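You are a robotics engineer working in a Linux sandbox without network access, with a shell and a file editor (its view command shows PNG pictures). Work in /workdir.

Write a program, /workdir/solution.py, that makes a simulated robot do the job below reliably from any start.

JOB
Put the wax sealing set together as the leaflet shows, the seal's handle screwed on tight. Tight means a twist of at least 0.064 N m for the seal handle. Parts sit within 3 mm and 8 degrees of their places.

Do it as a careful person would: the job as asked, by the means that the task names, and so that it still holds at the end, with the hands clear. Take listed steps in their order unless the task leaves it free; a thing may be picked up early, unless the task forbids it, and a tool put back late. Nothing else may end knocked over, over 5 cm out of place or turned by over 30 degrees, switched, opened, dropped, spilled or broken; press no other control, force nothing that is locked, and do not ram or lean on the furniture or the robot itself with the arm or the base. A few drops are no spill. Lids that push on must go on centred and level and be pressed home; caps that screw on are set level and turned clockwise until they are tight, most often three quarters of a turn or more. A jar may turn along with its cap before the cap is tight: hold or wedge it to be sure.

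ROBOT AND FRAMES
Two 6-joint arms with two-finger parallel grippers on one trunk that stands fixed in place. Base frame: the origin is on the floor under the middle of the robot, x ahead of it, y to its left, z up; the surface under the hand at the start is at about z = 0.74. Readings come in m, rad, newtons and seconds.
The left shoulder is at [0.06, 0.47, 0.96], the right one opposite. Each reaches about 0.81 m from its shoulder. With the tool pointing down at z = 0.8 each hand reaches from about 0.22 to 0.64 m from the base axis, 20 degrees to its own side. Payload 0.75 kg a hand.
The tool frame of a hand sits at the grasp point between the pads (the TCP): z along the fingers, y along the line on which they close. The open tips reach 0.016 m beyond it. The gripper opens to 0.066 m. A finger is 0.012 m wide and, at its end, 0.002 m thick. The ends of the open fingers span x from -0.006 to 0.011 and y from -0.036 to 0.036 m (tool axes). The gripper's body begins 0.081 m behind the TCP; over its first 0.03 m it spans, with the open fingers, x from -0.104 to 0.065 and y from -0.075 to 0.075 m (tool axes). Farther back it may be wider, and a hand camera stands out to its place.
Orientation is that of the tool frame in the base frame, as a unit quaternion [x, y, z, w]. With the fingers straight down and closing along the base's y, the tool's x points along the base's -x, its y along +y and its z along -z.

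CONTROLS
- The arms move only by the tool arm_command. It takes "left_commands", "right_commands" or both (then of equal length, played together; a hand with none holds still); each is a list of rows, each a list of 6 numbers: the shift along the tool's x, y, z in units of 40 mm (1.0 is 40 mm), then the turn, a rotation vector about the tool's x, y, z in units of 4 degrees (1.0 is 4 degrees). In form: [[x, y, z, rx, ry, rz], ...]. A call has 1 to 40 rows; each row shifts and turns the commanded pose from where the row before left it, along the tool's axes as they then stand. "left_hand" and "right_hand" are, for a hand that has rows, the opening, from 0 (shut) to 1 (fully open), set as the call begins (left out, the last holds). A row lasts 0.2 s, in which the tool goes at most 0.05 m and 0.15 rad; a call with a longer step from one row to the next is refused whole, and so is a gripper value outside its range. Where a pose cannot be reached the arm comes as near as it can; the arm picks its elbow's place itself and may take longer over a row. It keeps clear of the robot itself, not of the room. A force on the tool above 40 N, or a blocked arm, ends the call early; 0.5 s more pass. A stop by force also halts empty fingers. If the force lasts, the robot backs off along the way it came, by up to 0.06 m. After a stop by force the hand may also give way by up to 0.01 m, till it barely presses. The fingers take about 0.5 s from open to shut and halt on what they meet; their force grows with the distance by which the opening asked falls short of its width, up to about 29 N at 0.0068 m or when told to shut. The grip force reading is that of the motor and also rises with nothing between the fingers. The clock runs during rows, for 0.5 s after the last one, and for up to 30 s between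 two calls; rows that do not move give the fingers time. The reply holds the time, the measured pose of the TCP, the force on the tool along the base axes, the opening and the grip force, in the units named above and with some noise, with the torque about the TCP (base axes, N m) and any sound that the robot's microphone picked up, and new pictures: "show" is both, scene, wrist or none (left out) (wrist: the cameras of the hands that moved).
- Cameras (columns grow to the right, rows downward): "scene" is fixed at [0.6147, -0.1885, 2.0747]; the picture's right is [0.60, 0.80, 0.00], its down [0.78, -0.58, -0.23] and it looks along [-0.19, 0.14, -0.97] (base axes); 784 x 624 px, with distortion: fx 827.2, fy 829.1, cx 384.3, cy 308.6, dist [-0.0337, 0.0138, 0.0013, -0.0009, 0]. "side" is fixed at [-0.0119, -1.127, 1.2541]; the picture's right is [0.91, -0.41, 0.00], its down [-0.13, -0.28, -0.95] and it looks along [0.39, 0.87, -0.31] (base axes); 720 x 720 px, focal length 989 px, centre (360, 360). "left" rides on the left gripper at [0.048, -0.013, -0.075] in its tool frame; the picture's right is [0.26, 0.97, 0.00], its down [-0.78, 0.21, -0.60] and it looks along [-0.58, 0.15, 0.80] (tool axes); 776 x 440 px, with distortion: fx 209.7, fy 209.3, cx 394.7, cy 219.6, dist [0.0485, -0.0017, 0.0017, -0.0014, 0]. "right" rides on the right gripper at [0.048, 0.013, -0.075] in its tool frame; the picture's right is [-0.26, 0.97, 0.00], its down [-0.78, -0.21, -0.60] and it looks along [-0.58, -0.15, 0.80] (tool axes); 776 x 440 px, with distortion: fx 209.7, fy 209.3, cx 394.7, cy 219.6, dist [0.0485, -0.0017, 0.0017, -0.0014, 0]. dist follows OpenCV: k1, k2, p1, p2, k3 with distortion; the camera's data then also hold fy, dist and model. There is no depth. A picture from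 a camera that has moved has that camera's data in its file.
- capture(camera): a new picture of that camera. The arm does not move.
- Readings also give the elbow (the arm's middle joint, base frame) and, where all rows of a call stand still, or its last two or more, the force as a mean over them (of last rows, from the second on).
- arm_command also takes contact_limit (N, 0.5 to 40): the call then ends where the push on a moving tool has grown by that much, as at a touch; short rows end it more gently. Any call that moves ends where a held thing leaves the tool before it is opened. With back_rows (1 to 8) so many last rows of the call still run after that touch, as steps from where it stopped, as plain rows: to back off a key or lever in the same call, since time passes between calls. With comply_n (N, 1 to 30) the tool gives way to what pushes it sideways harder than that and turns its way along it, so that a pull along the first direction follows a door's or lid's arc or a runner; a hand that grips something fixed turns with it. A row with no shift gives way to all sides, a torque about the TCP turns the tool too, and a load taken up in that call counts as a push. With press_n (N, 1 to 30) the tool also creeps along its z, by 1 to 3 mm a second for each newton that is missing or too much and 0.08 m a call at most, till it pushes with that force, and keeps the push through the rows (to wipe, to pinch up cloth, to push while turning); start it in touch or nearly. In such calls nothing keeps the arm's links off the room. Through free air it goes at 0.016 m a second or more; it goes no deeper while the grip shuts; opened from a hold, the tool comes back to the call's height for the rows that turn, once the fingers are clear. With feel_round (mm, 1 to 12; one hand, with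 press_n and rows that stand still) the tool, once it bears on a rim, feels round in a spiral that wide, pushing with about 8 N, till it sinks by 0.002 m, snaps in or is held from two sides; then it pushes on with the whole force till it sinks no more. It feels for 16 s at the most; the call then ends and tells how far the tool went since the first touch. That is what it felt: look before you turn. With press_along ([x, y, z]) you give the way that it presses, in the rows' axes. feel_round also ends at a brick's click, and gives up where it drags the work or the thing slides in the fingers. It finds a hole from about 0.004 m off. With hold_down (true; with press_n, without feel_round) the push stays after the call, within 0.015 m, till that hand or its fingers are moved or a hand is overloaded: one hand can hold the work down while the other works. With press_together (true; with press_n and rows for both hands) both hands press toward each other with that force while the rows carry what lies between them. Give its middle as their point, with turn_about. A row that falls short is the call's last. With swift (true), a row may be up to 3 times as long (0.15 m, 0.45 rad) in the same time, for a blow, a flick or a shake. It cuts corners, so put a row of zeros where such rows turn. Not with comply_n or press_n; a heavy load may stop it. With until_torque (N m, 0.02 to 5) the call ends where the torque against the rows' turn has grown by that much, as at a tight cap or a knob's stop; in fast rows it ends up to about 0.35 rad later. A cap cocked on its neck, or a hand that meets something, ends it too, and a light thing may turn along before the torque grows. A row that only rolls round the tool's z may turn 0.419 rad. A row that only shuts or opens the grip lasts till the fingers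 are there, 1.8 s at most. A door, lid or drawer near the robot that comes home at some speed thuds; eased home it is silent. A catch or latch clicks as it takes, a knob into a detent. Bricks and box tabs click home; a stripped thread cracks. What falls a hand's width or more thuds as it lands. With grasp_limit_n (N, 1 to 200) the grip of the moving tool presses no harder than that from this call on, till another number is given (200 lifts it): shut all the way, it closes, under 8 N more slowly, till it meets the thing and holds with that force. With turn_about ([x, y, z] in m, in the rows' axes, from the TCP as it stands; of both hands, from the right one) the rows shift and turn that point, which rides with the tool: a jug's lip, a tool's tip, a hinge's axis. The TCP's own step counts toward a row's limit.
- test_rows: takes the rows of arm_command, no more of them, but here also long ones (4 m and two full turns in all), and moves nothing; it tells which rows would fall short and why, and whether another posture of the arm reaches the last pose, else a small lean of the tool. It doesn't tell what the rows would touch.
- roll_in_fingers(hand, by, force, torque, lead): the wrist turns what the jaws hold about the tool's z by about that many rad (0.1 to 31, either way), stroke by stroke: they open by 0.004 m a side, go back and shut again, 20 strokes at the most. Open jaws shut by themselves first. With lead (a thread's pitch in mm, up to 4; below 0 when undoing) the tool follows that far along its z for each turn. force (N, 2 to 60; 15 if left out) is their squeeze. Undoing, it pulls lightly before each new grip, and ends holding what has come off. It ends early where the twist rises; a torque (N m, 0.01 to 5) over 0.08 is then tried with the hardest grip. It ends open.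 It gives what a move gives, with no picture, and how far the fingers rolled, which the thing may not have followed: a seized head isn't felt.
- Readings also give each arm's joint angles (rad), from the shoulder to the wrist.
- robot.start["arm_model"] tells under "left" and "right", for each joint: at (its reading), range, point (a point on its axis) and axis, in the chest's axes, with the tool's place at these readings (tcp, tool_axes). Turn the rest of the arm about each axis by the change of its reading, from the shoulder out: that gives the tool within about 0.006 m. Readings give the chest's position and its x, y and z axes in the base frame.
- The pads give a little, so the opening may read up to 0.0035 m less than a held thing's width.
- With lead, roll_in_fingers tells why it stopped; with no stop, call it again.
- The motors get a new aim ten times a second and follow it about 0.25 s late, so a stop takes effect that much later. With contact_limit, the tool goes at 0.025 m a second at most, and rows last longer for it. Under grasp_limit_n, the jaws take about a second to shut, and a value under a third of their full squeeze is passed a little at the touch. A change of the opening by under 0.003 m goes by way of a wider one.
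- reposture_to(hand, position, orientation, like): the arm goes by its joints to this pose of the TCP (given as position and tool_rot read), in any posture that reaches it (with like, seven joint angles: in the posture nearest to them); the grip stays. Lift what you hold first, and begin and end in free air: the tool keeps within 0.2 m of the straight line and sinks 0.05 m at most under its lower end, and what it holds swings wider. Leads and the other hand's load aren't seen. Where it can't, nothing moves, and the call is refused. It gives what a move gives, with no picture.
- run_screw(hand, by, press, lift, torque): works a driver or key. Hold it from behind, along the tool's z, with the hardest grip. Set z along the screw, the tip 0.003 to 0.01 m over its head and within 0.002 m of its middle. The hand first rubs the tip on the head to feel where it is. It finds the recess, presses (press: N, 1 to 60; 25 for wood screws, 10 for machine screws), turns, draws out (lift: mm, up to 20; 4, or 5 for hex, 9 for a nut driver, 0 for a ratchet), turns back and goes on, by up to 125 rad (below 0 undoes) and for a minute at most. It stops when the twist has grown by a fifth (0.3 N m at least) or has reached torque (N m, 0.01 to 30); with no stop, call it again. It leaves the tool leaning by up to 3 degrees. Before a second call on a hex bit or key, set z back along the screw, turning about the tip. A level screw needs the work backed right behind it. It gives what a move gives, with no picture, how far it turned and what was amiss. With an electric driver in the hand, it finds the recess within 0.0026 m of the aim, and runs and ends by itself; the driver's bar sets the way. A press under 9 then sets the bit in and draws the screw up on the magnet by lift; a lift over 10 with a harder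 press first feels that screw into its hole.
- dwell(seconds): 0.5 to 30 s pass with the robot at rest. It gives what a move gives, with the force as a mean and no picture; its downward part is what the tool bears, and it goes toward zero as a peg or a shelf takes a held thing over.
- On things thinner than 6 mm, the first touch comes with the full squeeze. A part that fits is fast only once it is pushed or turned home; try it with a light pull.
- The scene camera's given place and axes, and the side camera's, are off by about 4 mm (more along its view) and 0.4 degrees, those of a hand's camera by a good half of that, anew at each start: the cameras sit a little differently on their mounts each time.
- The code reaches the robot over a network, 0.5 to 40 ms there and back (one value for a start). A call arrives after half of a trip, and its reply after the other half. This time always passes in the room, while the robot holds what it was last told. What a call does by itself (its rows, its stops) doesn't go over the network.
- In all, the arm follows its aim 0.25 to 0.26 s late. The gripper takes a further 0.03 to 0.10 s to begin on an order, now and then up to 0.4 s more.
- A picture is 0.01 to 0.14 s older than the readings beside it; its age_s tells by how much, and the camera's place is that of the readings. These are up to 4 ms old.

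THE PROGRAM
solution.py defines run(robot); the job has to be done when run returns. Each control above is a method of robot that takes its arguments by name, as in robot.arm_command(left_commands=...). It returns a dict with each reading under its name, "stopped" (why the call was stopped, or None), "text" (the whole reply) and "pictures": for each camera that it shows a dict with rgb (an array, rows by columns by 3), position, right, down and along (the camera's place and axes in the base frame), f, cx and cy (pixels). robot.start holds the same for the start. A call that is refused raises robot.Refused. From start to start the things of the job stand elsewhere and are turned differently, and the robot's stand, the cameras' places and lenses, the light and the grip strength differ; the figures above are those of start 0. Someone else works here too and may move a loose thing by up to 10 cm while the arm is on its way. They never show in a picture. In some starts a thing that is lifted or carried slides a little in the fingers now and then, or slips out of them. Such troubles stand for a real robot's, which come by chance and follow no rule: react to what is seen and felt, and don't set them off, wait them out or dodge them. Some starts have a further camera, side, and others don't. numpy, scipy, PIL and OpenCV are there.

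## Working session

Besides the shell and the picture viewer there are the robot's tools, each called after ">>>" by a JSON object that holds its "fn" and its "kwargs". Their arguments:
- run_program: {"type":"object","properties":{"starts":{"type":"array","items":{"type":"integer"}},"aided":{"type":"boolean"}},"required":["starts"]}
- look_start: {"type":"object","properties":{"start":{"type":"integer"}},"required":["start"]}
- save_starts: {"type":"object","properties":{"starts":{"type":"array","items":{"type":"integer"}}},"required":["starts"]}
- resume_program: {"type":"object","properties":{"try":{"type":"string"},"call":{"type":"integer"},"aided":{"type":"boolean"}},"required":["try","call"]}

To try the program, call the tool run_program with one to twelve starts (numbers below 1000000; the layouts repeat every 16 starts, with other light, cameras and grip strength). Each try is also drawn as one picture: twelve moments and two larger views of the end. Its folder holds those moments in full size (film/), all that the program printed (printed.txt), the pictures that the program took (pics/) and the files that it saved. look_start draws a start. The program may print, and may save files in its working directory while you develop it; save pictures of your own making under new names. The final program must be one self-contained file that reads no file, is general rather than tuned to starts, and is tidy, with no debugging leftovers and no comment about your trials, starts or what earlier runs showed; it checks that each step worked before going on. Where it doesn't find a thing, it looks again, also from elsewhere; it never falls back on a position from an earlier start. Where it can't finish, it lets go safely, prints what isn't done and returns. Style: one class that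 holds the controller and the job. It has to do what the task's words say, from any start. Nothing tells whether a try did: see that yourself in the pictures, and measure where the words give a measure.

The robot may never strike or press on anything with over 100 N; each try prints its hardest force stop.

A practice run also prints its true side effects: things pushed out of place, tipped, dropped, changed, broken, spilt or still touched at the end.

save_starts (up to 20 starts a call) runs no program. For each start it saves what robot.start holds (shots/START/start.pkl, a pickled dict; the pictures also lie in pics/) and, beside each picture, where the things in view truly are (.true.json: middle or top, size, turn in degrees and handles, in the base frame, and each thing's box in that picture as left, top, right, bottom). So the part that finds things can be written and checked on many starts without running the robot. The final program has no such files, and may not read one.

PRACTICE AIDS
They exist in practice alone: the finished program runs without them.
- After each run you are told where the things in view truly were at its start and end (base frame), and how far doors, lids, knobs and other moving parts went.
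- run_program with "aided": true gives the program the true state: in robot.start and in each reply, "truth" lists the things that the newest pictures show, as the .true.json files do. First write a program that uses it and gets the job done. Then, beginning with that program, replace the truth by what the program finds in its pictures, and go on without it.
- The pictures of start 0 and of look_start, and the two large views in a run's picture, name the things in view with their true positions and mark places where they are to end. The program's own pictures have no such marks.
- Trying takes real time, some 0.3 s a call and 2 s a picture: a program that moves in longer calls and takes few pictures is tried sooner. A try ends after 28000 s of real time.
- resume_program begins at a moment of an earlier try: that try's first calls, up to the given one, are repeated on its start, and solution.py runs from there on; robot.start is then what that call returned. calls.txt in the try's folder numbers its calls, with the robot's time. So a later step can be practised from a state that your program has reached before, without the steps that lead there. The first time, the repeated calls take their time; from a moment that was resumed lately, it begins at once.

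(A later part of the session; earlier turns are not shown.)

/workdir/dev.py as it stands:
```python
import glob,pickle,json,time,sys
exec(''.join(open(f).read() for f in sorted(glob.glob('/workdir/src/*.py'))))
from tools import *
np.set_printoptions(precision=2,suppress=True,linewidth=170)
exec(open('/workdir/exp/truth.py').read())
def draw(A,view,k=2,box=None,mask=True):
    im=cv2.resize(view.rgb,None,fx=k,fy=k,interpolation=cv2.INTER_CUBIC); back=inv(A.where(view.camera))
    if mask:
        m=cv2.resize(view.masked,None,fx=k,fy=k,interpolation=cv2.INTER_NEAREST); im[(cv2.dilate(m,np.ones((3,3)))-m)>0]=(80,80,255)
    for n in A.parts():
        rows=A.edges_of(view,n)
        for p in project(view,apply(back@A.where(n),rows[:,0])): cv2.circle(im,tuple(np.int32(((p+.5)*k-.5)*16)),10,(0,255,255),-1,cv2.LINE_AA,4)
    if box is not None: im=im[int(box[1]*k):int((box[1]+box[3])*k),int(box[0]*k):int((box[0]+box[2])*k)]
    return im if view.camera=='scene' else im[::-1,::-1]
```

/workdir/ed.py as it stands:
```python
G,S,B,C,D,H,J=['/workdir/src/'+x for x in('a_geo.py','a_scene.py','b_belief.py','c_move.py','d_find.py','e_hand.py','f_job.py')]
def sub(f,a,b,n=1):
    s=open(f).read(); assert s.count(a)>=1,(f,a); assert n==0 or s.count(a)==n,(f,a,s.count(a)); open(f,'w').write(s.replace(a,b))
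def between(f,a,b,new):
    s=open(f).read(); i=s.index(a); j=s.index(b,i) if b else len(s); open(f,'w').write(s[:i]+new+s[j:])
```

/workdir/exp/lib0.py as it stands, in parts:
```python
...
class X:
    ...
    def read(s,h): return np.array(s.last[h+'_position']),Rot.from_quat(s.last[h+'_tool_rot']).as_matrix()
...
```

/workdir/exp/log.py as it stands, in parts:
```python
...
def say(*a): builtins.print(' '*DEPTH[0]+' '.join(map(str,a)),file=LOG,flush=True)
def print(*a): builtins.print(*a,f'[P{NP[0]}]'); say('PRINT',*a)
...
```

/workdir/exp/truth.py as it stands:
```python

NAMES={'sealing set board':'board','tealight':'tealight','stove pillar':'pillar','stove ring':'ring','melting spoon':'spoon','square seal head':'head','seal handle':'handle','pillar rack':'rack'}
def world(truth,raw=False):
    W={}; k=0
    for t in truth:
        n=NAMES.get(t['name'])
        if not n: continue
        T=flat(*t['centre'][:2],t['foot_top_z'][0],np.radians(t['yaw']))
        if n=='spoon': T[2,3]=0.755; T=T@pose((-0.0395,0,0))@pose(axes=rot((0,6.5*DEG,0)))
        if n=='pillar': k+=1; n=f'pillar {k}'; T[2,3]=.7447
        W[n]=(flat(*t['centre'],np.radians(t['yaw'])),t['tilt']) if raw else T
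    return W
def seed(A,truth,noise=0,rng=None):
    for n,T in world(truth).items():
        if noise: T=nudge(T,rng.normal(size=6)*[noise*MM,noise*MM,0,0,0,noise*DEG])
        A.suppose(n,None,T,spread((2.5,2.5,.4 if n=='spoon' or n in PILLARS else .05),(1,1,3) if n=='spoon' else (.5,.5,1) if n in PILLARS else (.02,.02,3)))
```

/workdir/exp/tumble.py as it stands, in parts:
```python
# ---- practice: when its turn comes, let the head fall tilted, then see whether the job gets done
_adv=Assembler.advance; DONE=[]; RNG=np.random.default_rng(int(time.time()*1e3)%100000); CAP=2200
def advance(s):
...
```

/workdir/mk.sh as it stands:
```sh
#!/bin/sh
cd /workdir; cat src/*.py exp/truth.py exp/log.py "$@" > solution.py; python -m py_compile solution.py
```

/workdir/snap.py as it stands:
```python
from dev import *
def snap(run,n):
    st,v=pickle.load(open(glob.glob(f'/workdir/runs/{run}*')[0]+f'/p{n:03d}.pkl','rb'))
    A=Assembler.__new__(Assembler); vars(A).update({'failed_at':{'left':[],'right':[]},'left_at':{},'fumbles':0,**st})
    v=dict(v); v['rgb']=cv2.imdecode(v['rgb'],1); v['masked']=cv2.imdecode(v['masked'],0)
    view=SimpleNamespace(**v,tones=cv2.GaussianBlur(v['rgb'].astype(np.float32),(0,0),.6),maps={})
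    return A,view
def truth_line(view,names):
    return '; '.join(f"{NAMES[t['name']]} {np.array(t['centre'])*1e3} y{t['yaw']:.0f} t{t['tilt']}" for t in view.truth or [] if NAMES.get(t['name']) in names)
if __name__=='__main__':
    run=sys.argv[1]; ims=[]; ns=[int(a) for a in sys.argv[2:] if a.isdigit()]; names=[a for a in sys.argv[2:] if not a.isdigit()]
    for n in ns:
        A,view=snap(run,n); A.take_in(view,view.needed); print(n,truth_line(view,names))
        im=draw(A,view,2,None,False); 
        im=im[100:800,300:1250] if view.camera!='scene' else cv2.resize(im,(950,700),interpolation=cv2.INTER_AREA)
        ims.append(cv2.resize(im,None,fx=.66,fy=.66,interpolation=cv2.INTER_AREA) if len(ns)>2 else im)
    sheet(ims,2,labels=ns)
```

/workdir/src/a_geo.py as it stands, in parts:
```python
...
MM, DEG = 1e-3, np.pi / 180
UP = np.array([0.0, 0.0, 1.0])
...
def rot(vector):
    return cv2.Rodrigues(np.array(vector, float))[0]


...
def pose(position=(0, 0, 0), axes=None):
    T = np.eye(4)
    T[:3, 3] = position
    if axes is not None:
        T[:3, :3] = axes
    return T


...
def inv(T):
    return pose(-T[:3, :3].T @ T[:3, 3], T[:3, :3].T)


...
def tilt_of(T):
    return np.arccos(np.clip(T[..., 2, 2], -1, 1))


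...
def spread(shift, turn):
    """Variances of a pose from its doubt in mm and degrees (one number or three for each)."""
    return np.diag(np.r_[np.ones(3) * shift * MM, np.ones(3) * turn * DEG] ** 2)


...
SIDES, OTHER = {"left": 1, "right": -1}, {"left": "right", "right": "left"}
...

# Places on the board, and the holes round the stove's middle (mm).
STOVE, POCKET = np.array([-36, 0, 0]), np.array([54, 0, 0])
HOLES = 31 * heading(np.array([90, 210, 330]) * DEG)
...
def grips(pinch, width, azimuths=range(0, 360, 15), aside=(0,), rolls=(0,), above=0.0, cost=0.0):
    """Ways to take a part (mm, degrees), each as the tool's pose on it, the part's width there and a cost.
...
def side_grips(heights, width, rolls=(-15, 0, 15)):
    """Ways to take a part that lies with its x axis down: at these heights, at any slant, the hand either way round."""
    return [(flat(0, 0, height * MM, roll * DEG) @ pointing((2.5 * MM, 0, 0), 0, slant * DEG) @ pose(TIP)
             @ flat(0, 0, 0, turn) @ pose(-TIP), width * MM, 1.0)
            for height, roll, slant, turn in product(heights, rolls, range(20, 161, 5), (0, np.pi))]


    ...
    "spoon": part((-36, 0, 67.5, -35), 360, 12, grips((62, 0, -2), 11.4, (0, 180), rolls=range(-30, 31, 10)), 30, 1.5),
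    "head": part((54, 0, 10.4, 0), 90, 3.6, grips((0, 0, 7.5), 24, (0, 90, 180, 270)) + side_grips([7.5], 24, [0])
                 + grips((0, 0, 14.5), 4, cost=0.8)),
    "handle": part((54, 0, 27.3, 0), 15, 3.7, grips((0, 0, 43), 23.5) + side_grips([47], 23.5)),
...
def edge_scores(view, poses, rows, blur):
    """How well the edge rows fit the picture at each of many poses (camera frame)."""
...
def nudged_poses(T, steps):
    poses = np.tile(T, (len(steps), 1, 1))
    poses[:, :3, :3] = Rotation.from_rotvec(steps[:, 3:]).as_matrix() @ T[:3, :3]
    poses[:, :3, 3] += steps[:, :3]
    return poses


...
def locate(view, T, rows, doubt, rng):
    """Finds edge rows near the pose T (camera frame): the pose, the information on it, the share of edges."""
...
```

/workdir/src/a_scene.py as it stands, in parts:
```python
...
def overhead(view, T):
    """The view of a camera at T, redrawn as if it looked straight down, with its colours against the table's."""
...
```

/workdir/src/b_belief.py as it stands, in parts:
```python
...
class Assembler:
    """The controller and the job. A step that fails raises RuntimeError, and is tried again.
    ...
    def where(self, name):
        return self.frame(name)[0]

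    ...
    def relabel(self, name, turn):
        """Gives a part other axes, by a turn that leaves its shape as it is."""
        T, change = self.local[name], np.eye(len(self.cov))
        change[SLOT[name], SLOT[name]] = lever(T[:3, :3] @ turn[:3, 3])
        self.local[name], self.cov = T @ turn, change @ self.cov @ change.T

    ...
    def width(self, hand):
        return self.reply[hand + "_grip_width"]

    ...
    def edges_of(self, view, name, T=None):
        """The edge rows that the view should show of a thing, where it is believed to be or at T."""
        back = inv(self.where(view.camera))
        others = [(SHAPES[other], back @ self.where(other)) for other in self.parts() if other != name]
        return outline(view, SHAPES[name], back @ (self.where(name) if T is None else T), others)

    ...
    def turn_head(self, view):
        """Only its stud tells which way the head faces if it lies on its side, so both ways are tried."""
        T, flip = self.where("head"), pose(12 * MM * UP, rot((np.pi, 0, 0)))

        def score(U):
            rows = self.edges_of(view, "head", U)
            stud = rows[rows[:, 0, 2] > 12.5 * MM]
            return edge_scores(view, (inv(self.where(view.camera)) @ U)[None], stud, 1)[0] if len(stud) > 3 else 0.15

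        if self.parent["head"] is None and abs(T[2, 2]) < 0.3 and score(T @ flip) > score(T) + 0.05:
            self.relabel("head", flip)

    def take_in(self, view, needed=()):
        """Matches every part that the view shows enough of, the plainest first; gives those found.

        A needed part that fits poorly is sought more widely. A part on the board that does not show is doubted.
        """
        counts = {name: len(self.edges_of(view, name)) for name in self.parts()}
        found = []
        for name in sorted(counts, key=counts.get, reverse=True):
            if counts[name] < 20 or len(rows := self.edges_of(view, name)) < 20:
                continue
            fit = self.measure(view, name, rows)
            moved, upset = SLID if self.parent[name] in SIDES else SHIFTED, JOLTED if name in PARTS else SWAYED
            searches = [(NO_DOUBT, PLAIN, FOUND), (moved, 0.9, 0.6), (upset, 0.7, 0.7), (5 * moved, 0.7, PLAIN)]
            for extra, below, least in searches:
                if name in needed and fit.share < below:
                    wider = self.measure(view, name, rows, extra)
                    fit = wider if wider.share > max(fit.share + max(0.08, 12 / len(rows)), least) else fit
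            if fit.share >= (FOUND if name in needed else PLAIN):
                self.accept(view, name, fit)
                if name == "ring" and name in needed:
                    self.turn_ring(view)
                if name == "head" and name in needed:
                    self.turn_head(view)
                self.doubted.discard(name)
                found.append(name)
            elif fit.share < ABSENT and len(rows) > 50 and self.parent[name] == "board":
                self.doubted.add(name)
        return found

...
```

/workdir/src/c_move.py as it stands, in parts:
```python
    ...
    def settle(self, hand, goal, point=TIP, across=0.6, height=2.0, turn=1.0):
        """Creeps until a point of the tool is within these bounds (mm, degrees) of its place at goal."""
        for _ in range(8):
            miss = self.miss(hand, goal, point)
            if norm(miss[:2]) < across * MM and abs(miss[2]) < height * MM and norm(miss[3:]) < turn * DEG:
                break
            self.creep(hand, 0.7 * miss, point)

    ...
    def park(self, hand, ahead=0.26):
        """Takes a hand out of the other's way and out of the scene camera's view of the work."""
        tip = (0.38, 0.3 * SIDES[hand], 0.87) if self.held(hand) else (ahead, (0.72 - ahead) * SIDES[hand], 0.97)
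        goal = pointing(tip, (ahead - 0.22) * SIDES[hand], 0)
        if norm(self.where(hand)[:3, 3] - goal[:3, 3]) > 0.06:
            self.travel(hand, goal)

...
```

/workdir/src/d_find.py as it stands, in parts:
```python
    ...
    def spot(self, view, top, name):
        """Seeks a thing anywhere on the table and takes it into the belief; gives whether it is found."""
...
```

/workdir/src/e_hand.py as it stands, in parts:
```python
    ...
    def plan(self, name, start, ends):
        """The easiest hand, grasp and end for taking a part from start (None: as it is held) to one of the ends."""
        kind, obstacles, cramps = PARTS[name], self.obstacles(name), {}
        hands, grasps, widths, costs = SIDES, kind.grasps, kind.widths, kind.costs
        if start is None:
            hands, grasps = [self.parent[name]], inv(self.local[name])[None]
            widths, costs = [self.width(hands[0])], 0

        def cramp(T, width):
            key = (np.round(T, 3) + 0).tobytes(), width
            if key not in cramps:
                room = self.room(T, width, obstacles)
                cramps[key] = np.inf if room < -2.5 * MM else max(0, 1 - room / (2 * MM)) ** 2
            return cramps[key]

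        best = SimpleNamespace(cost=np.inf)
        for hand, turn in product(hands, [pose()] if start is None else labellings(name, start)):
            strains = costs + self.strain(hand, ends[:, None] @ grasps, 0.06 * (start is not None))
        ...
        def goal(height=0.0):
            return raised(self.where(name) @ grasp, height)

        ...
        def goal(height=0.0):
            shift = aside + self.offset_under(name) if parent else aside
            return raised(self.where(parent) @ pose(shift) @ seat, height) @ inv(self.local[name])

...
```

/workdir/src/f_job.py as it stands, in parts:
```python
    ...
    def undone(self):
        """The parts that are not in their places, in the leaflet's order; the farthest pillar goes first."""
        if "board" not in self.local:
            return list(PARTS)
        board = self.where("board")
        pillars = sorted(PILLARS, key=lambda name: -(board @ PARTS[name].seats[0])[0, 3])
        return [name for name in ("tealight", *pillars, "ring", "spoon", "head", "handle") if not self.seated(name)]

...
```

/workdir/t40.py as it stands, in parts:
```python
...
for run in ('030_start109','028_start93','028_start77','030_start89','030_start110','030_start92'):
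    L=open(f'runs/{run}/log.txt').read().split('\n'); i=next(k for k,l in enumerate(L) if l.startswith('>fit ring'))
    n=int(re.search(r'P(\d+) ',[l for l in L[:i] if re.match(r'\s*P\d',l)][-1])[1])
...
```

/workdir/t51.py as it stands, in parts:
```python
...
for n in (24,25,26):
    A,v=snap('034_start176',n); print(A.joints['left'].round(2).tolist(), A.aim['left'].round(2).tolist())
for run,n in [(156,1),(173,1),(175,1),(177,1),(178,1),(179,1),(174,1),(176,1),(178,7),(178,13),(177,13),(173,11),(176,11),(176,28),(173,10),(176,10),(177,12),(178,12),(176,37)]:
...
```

View /workdir/v/a.png

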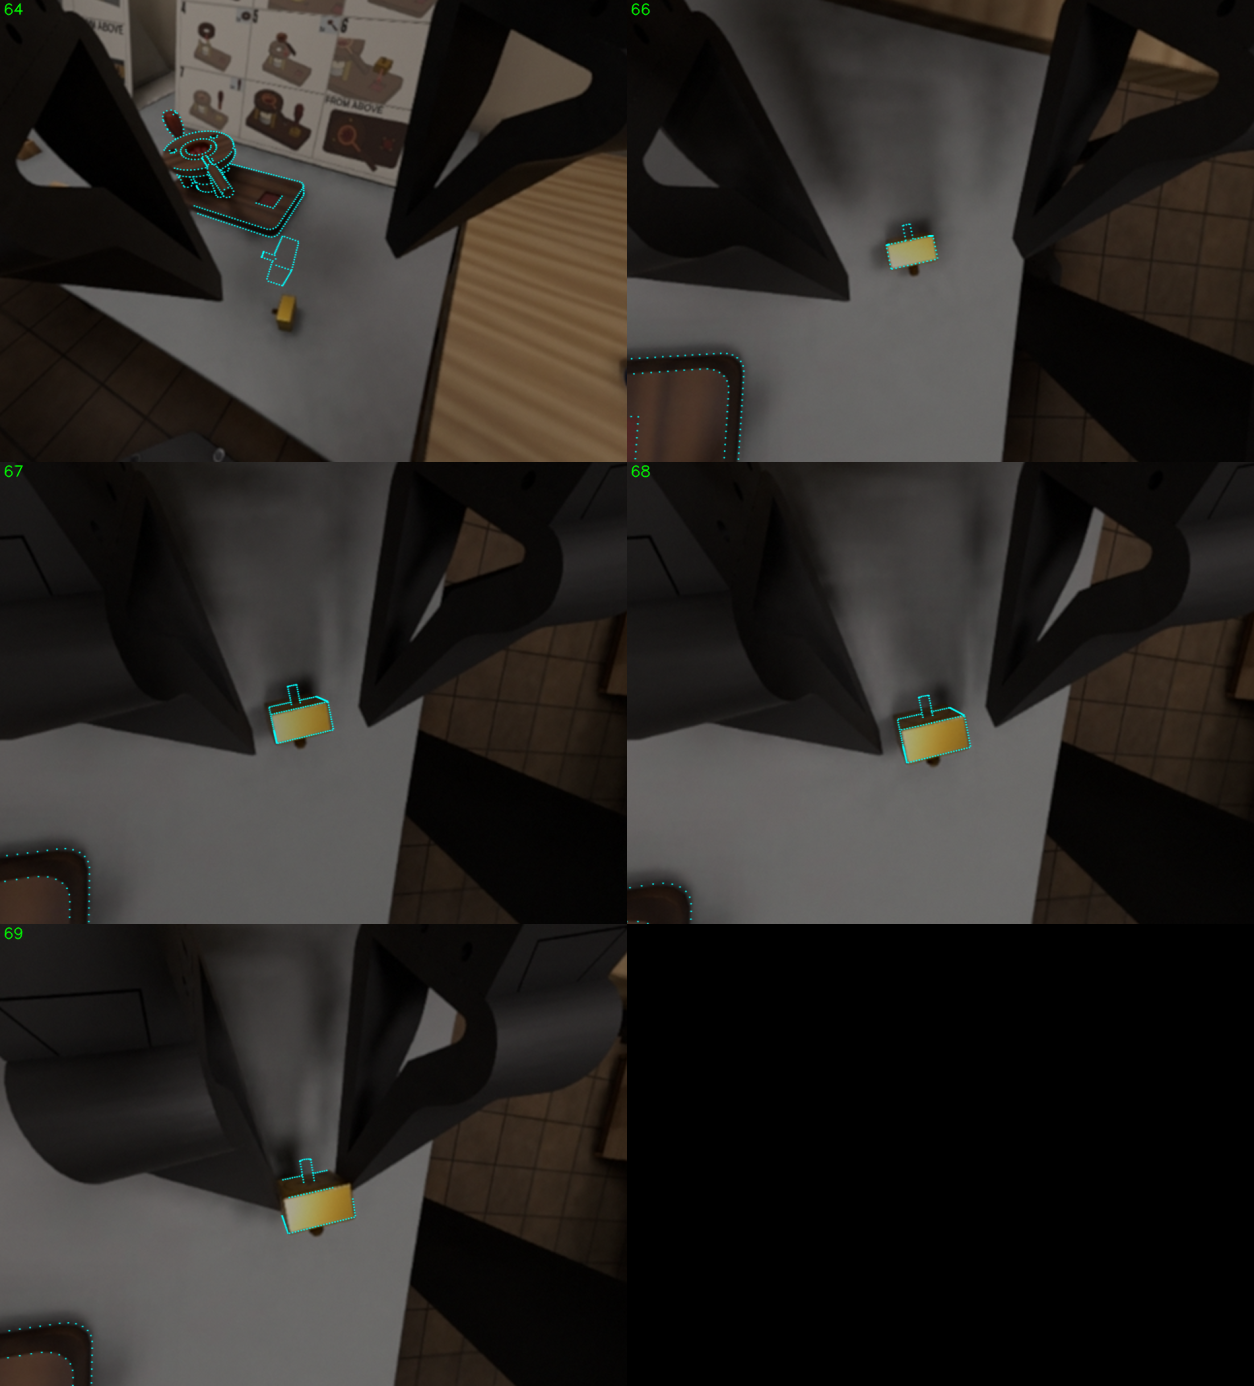

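```bash
cd /workdir && export OMP_NUM_THREADS=1 OPENBLAS_NUM_THREADS=1; cat > t53.py <<'EOF'
from snap import *
import re
flip=pose(12*MM*UP,rot((np.pi,0,0)))
for run in ['034_start156','034_start173','034_start174','034_start176','034_start177','034_start179']+['035_start%d'%s for s in (175,176,177,178,181,182,183)]:
    L=open(f'runs/{run}/log.txt').read(); L=L[L.index('DROP'):]
    k=0
    for m in re.finditer(r'P(\d+) #.*(hea/|\n *spot head \()',L):
        A,v=snap(run,int(m[1]))
        if v.camera=='scene' or A.parent['head'] in SIDES and 'head' not in A.lost: 
            if not (v.camera!='scene' and 'spot' in m[0]): continue
        A.turn_head=lambda v:None
        A.take_in(v,v.needed)
        if 'head' in A.lost:
            if not A.spot(v,overhead(v,A.where(v.camera)),'head'): continue
        T=A.where('head')
        if abs(T[2,2])>.3: continue
        out=[]
        for U in (T,T@flip):
            rows=A.edges_of(v,'head',U); stud=rows[rows[:,0,2]>12.5*MM]; C=inv(A.where(v.camera))@U
            if len(stud)>3:
                f=locate(v,C,stud,spread(.5,1),A.rng)
                out.append('%2d %.2f %.2f sh%.2f'%(len(stud),edge_scores(v,C[None],stud,1)[0],edge_scores(v,nudged_poses(C,np.c_[A.rng.normal(size=(200,3))*.5*MM,np.zeros((200,3))]),stud,1).max(),f.share))
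            else: out.append('%2d'%len(stud))
        print(run[4:],m[1],'ax',T[:2,2].round(1),out)
        k+=1
        if k>=4: break
EOF
python t53.py
```

```text
start156 14 ax [-0.6 -0.8] ['10 0.50 0.52 sh1.00', ' 6 0.08 0.10 sh0.33']
start156 16 ax [-0.6 -0.8] ['15 0.58 0.65 sh0.80', '11 -0.01 0.02 sh0.09']
start156 17 ax [-0.6 -0.8] ['25 0.60 0.70 sh0.96', '20 0.01 0.02 sh0.10']
start156 18 ax [-0.6 -0.8] ['24 0.36 0.53 sh1.00', '19 0.03 0.04 sh0.16']
start173 10 ax [-0.8  0.5] ['10 0.25 0.28 sh0.40', ' 7 0.32 0.38 sh1.00']
start173 12 ax [ 0.8 -0.5] ['15 0.50 0.59 sh0.87', '10 0.01 0.05 sh0.00']
start173 13 ax [ 0.8 -0.5] ['25 0.46 0.58 sh0.88', '19 0.01 0.04 sh0.00']
start173 14 ax [ 0.8 -0.5] ['26 0.39 0.54 sh0.88', '18 0.00 0.02 sh0.00']
start176 10 ax [-0.4  0.9] [' 6 0.35 0.37 sh1.00', '10 0.44 0.55 sh0.40']
start176 12 ax [ 0.4 -0.9] ['16 0.30 0.37 sh0.38', '12 0.42 0.45 sh0.83']
start176 13 ax [-0.4  0.9] ['15 0.51 0.58 sh0.80', '10 0.05 0.08 sh0.00']
start176 14 ax [-0.4  0.9] ['24 0.36 0.62 sh0.92', '24 0.00 0.00 sh0.00']
start177 22 ax [ 0.6 -0.8] [' 5 0.45 0.45 sh0.80', '30 0.11 0.17 sh0.27']
start177 23 ax [ 0.6 -0.8] ['13 0.46 0.61 sh0.69', '10 -0.01 0.05 sh0.00']
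start177 24 ax [ 0.6 -0.8] ['26 0.54 0.64 sh0.88', '20 -0.00 0.03 sh0.00']
start177 25 ax [ 0.6 -0.8] ['26 0.52 0.67 sh0.88', '18 0.00 0.03 sh0.00']
start179 15 ax [-0.4  0.9] [' 6 0.06 0.10 sh0.00', ' 7 0.36 0.43 sh1.00']
start179 17 ax [ 0.5 -0.9] ['15 0.39 0.51 sh0.80', '10 -0.01 0.00 sh0.00']
start179 18 ax [ 0.5 -0.9] ['25 0.44 0.55 sh0.76', '20 -0.01 0.00 sh0.00']
start179 19 ax [ 0.5 -0.9] ['26 0.44 0.55 sh0.81', '18 -0.01 0.01 sh0.00']
start175 77 ax [ 0.9 -0.5] [' 4 0.31 0.33 sh0.75', ' 8 0.01 0.03 sh0.25']
start175 79 ax [ 0.9 -0.5] ['10 0.20 0.33 sh0.50', '14 0.01 0.07 sh0.00']
start175 80 ax [ 0.9 -0.5] ['16 0.20 0.34 sh0.81', '26 0.06 0.11 sh0.08']
start175 81 ax [ 0.9 -0.5] ['14 0.24 0.26 sh1.00', '26 0.10 0.15 sh0.35']
start176 85 ax [ 0.7 -0.7] ['24 0.61 0.63 sh0.92', '24 0.11 0.23 sh0.50']
start176 86 ax [ 0.7 -0.7] ['16 0.63 0.63 sh0.88', '12 -0.01 0.01 sh0.00']
start176 87 ax [ 0.7 -0.7] ['24 0.48 0.52 sh0.92', '22 -0.01 0.02 sh0.05']
start176 88 ax [ 0.7 -0.7] ['24 0.66 0.70 sh0.96', '20 -0.02 0.01 sh0.05']
start177 64 ax [ 1.  -0.2] [' 6 0.30 0.30 sh1.00', ' 8 0.17 0.19 sh0.38']
start177 66 ax [ 1.  -0.2] [' 8 0.28 0.39 sh0.75', '14 0.09 0.13 sh0.07']
start177 67 ax [ 1.  -0.2] ['14 0.31 0.34 sh0.86', '26 0.09 0.11 sh0.19']
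start177 68 ax [ 1.  -0.2] ['11 0.31 0.41 sh0.55', '31 0.06 0.13 sh0.32']
start178 80 ax [ 0.4 -0.9] [' 0', '30 0.05 0.11 sh0.37']
start178 81 ax [ 0.4 -0.9] ['15 0.33 0.44 sh0.67', '10 -0.01 -0.00 sh0.00']
start178 82 ax [ 0.4 -0.9] ['25 0.27 0.39 sh0.88', '20 -0.03 -0.01 sh0.10']
start178 83 ax [ 0.4 -0.9] ['25 0.45 0.54 sh0.96', '18 -0.02 -0.00 sh0.06']
start181 64 ax [-0.3  1. ] [' 6 0.25 0.27 sh1.00', ' 9 0.46 0.52 sh0.44']
start181 66 ax [ 0.3 -1. ] ['11 0.18 0.22 sh0.36', '11 0.19 0.37 sh0.36']
start181 67 ax [ 0.3 -1. ] ['25 0.16 0.28 sh0.72', '20 0.05 0.29 sh0.60']
start181 68 ax [ 0.3 -1. ] ['25 0.03 0.11 sh0.24', '19 0.05 0.28 sh0.47']
start182 75 ax [-0.2 -1. ] [' 7 0.35 0.38 sh0.86', ' 9 0.25 0.33 sh0.11']
start182 77 ax [-0.2 -1. ] ['15 0.48 0.52 sh0.73', '10 -0.01 -0.00 sh0.10']
start182 78 ax [-0.2 -1. ] ['25 0.60 0.65 sh0.96', '20 0.04 0.06 sh0.00']
start182 79 ax [-0.2 -1. ] ['25 0.56 0.63 sh0.80', '18 0.08 0.10 sh0.17']
start183 74 ax [ 0.7 -0.7] [' 0', '31 0.04 0.23 sh0.39']
start183 75 ax [ 0.7 -0.7] ['16 0.48 0.61 sh0.88', '12 -0.03 0.02 sh0.00']
start183 76 ax [ 0.7 -0.7] ['25 0.46 0.59 sh0.84', '20 -0.00 0.02 sh0.05']
start183 77 ax [ 0.7 -0.7] ['25 0.61 0.70 sh0.92', '20 -0.01 0.03 sh0.00']
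```

```bash
cd /workdir && export OMP_NUM_THREADS=1 OPENBLAS_NUM_THREADS=1; f() { sed -E 's/ (rac|rin|pil[123]|spo|han|tea)\/[0-9]+:[0-9+]+(\([0-9]+mmW?\))?//g' | cut -c1-190; }; awk '/P87 /{p=1} p' runs/035_start175/log.txt | head -42 | f; python snap.py 035_start175 88 89 90 91 head
```

```text
  P87 #464 hea/162:93 boa/80:91
>fit head  #464 t672/960
 plan head cost=4.056 hand=right grasp=[-11.9   0.   28.1]/180/125 width=0.004 end=2 turn=[0. 0. 0.]/0/0
 >plan_stopover head [342.7 181.7 750.6]/22/91  #464 t672/960
 <plan_stopover cost=4.531 hand=left grasp=[-11.5   3.1  28.1]/165/125 width=0.004 end=0 turn=[0. 0. 0.]/0/0 place=[ 375. -180.  740.]/-31/0
 >take head cost=4.056 hand=right grasp=[-11.9   0.   28.1]/180/125 width=0.004 end=2 turn=[0. 0. 0.]/0/0  #464 t672/965
  >travel left [262.8 460.1 986.5]/-178/180  #464 t672/965
  >travel right [322.7 161.5 804.2]/46/144 0.066  #465 t684/976
  P88 #469 hea/88:74 hea/88:73+81
  P89 #472 hea/137:82+82
  P90 #475 hea/115:43
  >settle right [323.1 162.8 762.2]/45/144 across=0.8 height=1.3 #475 t703/995
   c [-0.6 -2.3 -7.7] went [-0.6  0.5 -0.5] F [ -4.2 -14.5   9.7]
   c [-0.2 -2.6 -7.4] went [ 0.2  0.2 -0.1] F [ -5.  -16.4  11.6]
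   c [-0.3 -2.7 -7.3] went [0.4 0.4 0.3] F [-2.4 -2.3 13.9]
   c [-0.6 -3.  -7.5] went [ 0.1  0.2 -0.1] F [-1.4  2.7 15. ]
   c [-0.6 -3.2 -7.4] went [-0.1 -0.2 -0.3] F [ 0.6  6.6 16.8]
   c [-0.6 -3.  -7.2] went [-0.5 -0.1 -0.3] F [-1.6  0.5 18.1]
   c [-0.3 -2.9 -7. ] went [-0.  -0.2 -0.4] F [-3.9 -4.  21.4]
   c [-0.2 -2.8 -6.7] went [ -1.2  -6.4 -16.9] F [-3.2 -0.4 19.9]
PRINT Step failed: missed by the fingers: head
>recover  #484 t711/1003
 STOPPED stopped in row 1 (right hand): the force on the tool passed its limit at 40 N (the readings are from after the stop); the commanded pose is now the measured one
 TEXT stops so far: 1, the hardest at 40 N
 TEXT stopped in row 1 (right hand): the force on the tool passed its limit at 40 N (the readings are from after the stop); the commanded pose is now the measured one
 >anchor right  #486 t713/1005
  TEXT stops so far: 1, the hardest at 40 N
PRINT Step failed: stopped in row 1 (right hand): the force on the tool passed its limit at 40 N (the readings are from after the stop); the commanded pose is now the measured one
>recover  #487 t714/1006
 TEXT stops so far: 1, the hardest at 40 N
 TEXT stops so far: 1, the hardest at 40 N
 TEXT stops so far: 1, the hardest at 40 N
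 >survey  #490 t720/1012
  >travel right [ 262.8 -460.1  986.5]/178/180  #490 t720/1012
   TEXT stops so far: 1, the hardest at 40 N
   TEXT stops so far: 1, the hardest at 40 N
  >travel left [301.  223.3 917.8]/134/175 0.066  #492 t732/1020
   TEXT stops so far: 1, the hardest at 40 N
  TEXT stops so far: 1, the hardest at 40 N
  P91 #495 boa/150:97 hea/53:87(8mm)
  spot head (None, '[345.2 187.3 751.9] ax[-45.7 -34.6] yaw-61.4')
  >travel left [262.8 460.1 986.5]/-178/180  #495 t739/1029
88 head [336. 174. 752.] y135 t90
89 head [336. 174. 752.] y135 t90
90 head [336. 177. 752.] y135 t90
91 head [336. 181. 752.] y127 t90
```

View /workdir/v/a.png

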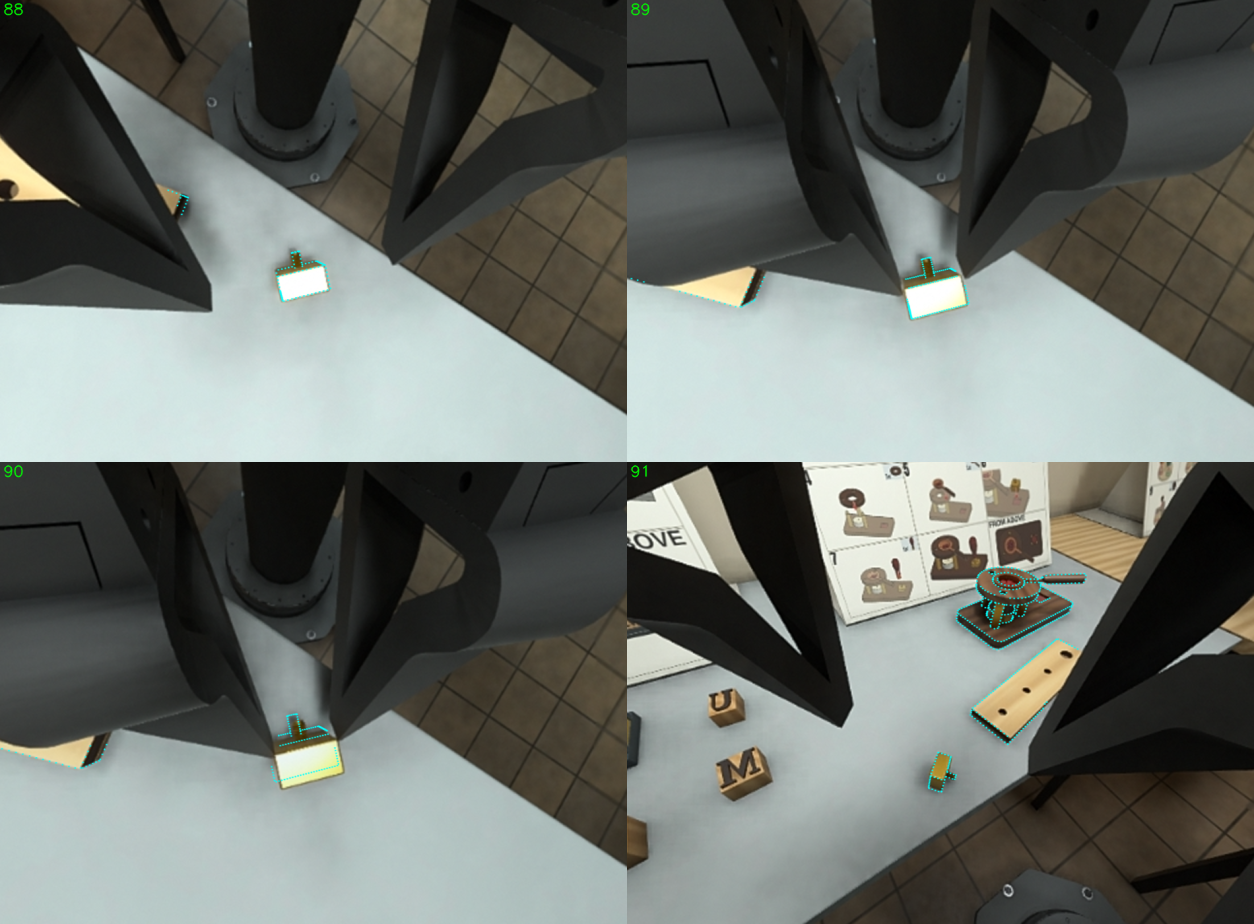

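```bash
cd /workdir && export OMP_NUM_THREADS=1 OPENBLAS_NUM_THREADS=1; cat > /tmp/e.py <<'EOF'
from ed import *
between(B,'''        T, flip = self.where("head")''','''    def take_in''','''        T, flip = self.where("head"), pose(12 * MM * UP, rot((np.pi, 0, 0)))

        def share(U):
            rows = self.edges_of(view, "head", U)
            stud, seen = rows[rows[:, 0, 2] > 12.5 * MM], inv(self.where(view.camera)) @ U
            return locate(view, seen, stud, spread(0.5, 1), self.rng).share if len(stud) > 3 else 0.65

        if self.parent["head"] is None and abs(T[2, 2]) < 0.3 and share(T @ flip) > share(T) + 0.25:
            self.relabel("head", flip)

''')
sub(G,'side_grips([7.5], 24, [0])','side_grips([6], 24, [0])')
sub(H,'''            widths, costs = [self.width(hands[0])], 0
''','''            widths, costs = [self.width(hands[0])], 0
        elif tilt_of(start) > 30 * DEG:
            costs = np.where(widths > STUD, costs, np.inf)
''')
sub(G,'''grips((0, 0, 14.5), 4, cost=0.8)''','''grips((0, 0, 14.5), STUD / MM, cost=0.8)''')
sub(G,'''# Places on the board, and the holes round the stove's middle (mm).
''','''# The width of the head's stud, by which the head can be taken only while it stands.
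STUD = 4 * MM
# Places on the board, and the holes round the stove's middle (mm).
''')
sub(C,'''        """Creeps until a point of the tool is within these bounds (mm, degrees) of its place at goal."""
        for _ in range(8):
            miss = self.miss(hand, goal, point)
''','''        """Creeps until a point of the tool is within these bounds (mm, degrees) of its place at goal, or is blocked."""
        for _ in range(8):
            miss = self.miss(hand, goal, point)
            if miss[2] < -5 * MM and self.reply[hand + "_contact_force"][2] > 12:
                break
''')
EOF
python /tmp/e.py; cat src/*.py | awk 'length>122'; cat t50.py; f() { sed -E 's/ (rac|pil[123]|spo|han|tea)\/[0-9]+:[0-9+]+(\([0-9]+mmW?\))?//g' | cut -c1-190; }; grep -B18 -A10 "ring does not reach" runs/035_start176/log.txt | f
```

```text
from snap import *
import time
A,v=snap('033_start156',103); A.take_in(v); top=overhead(v,A.where(v.camera)); print(A.spot(v,top,'head')); A.lost=set()
def sh(p,start,end):
    if p.cost==np.inf: return 'inf'
    f=lambda T:'%.0f/%.0f'%(180-np.degrees(tilt_of(T)),np.degrees(yaw_of(T)))
    return f'{p.cost:.1f} {p.hand} w{p.width*1e3:.0f} {f(start@p.grasp)} -> {f(end(p)@p.grasp)} tilt {np.degrees(tilt_of(end(p))):.0f}'
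for r in (1,2):
  for yaw in range(0,360,45):
    T=flat(.376,-.068,TABLE,yaw*DEG)@LOOKS['head'].rests[r]; A.local['head']=T; t=time.time(); E=A.where('board')@PARTS['head'].seats
    print(r,yaw,'direct',sh(A.plan('head',T,E),T,lambda p:E[p.end]),'| stop',sh(A.plan_stopover('head',T),T,lambda p:p.place),'%.0fs'%(time.time()-t),flush=True)
 >take ring cost=1.631 hand=right grasp=[-10.1 -27.8  21.7]/165/155 width=0.025 end=1 turn=[0. 0. 0.]/0/0  #222 t296/434
  >travel left [262.8 460.1 986.5]/-178/180  #222 t296/434
  >travel right [ 518.3 -287.8  795.6]/-175/155 0.066  #225 t308/445
  P42 #228 rin/572:93(3mm)
  P43 #231 rin/501:93
  P44 #234 rin/490:92
  >settle right [ 518.8 -287.   761.5]/-175/155 across=0.8 height=1.3 #234 t322/462
   c [-0.6 -1.1 -3.6] went [ 0.7 -0.3 -2.4] F [-1.5 -0.6  2. ]
   c [-1.1 -0.9 -1.9] went [-0.6 -1.3 -2.1] F [-1.1  1.4  1.2]
   c [-0.7 -0.  -0.4] went [-0.5 -0.  -0.3] F [ 1.4 -0.5  2. ]
  P45 #241 rin/399:90+89
    held ring [ 6.6 28.9 20.8] ax[-24.2  -0.2] yaw163.3 on board [255.3 -55.9  12.3] ax[0.  0.8] yaw98.1 w 0.0247
 <take True
 plan ring cost=1.07 hand=right grasp=[-10.2 -27.1  21.8]/165/155 width=0.0247 end=1 turn=[0. 0. 0.]/0/0
 >put ring board [-36.   0.  56.]/120/0  #241 t328/470
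  >travel right [524.3   9.8 843. ]/-154/155  #241 t328/470
  P46 #246 rin/391:91 boa/187:95(3mm)
    held ring [ 5.8 29.5 19.9] ax[-21.8  -3.9] yaw163.7 on board [-37.5  -3.6  66.7] ax[ 3.4 -0.7] yaw120.7 w 0.0245
PRINT Step failed: the ring does not reach its place as it is held
>recover  #246 t338/484
 >survey  #248 t342/489
  >travel right [ 382.8 -300.1  886.5]/178/180  #248 t342/489
  P47 #251 boa/242:91 hea/49:90 rin/23:96
  spot rack False
>fit ring  #251 t350/503
 plan ring cost=inf
 >set_down ring  #251 t350/503
  >plan_stopover ring None None  #251 t350/503
  <plan_stopover cost=1.732 hand=right grasp=[ -9.5 -26.4  22.5]/166/157 width=0.0245 end=0 turn=[0. 0. 0.]/0/0 place=[ 525. -225.  740.]/80/0
```

```bash
cd /workdir && export OMP_NUM_THREADS=1 OPENBLAS_NUM_THREADS=1; python t50.py
```

```text
True
1 0 direct inf | stop 3.4 right w24 20/180 -> 20/141 tilt 90 4s
1 45 direct inf | stop 3.6 right w24 0/-135 -> 0/-142 tilt 90 2s
1 90 direct inf | stop 3.3 right w24 20/-90 -> 20/-120 tilt 90 6s
1 135 direct 2.7 right w24 40/-45 -> 50/-108 tilt 0 | stop 3.1 right w24 20/-45 -> 20/-164 tilt 90 7s
1 180 direct 3.3 right w24 35/-0 -> 55/-108 tilt 0 | stop 3.3 right w24 20/-0 -> 20/156 tilt 90 5s
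1 225 direct inf | stop 3.9 right w24 5/-135 -> 5/-41 tilt 90 3s
1 270 direct 3.1 right w24 40/90 -> 50/-108 tilt 0 | stop 3.3 right w24 20/90 -> 20/-109 tilt 90 4s
1 315 direct 2.8 right w24 40/135 -> 50/-108 tilt 0 | stop 3.2 right w24 20/135 -> 20/157 tilt 90 4s
2 0 direct inf | stop 4.7 right w24 19/180 -> 30/136 tilt 90 2s
2 45 direct inf | stop 4.9 right w24 9/-135 -> 40/138 tilt 90 1s
2 90 direct inf | stop 4.7 right w24 19/-90 -> 30/164 tilt 90 3s
2 135 direct inf | stop 4.6 right w24 29/-45 -> 20/-83 tilt 90 2s
2 180 direct inf | stop 4.6 right w24 19/-180 -> 30/110 tilt 90 3s
2 225 direct inf | stop 4.5 right w24 19/-135 -> 30/-63 tilt 90 1s
2 270 direct inf | stop 4.6 right w24 19/-90 -> 30/-51 tilt 90 3s
2 315 direct inf | stop 4.6 right w24 29/135 -> 20/142 tilt 90 2s
```

```bash
cd /workdir && python - <<'EOF'
from ed import *
sub(G,'side_grips([6], 24, [0])','side_grips([9], 24, [0])')
EOF
python - <<'EOF'
s=open('/workdir/exp/tumble.py').read()
s=s.replace("CAP=2200","CAP=1100\n_undone=Assembler.undone\ndef undone(s):\n    u=[n for n in _undone(s) if n=='head']\n    if not u: s.finish=lambda:None; say('END',SIM[0],0); s.park('left'); s.park('right'); raise SystemExit\n    return u\nAssembler.undone=undone")
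open('/workdir/exp/tumble2.py','w').write(s)
EOF
./mk.sh exp/tumble2.py
```

```text
(no output)
```

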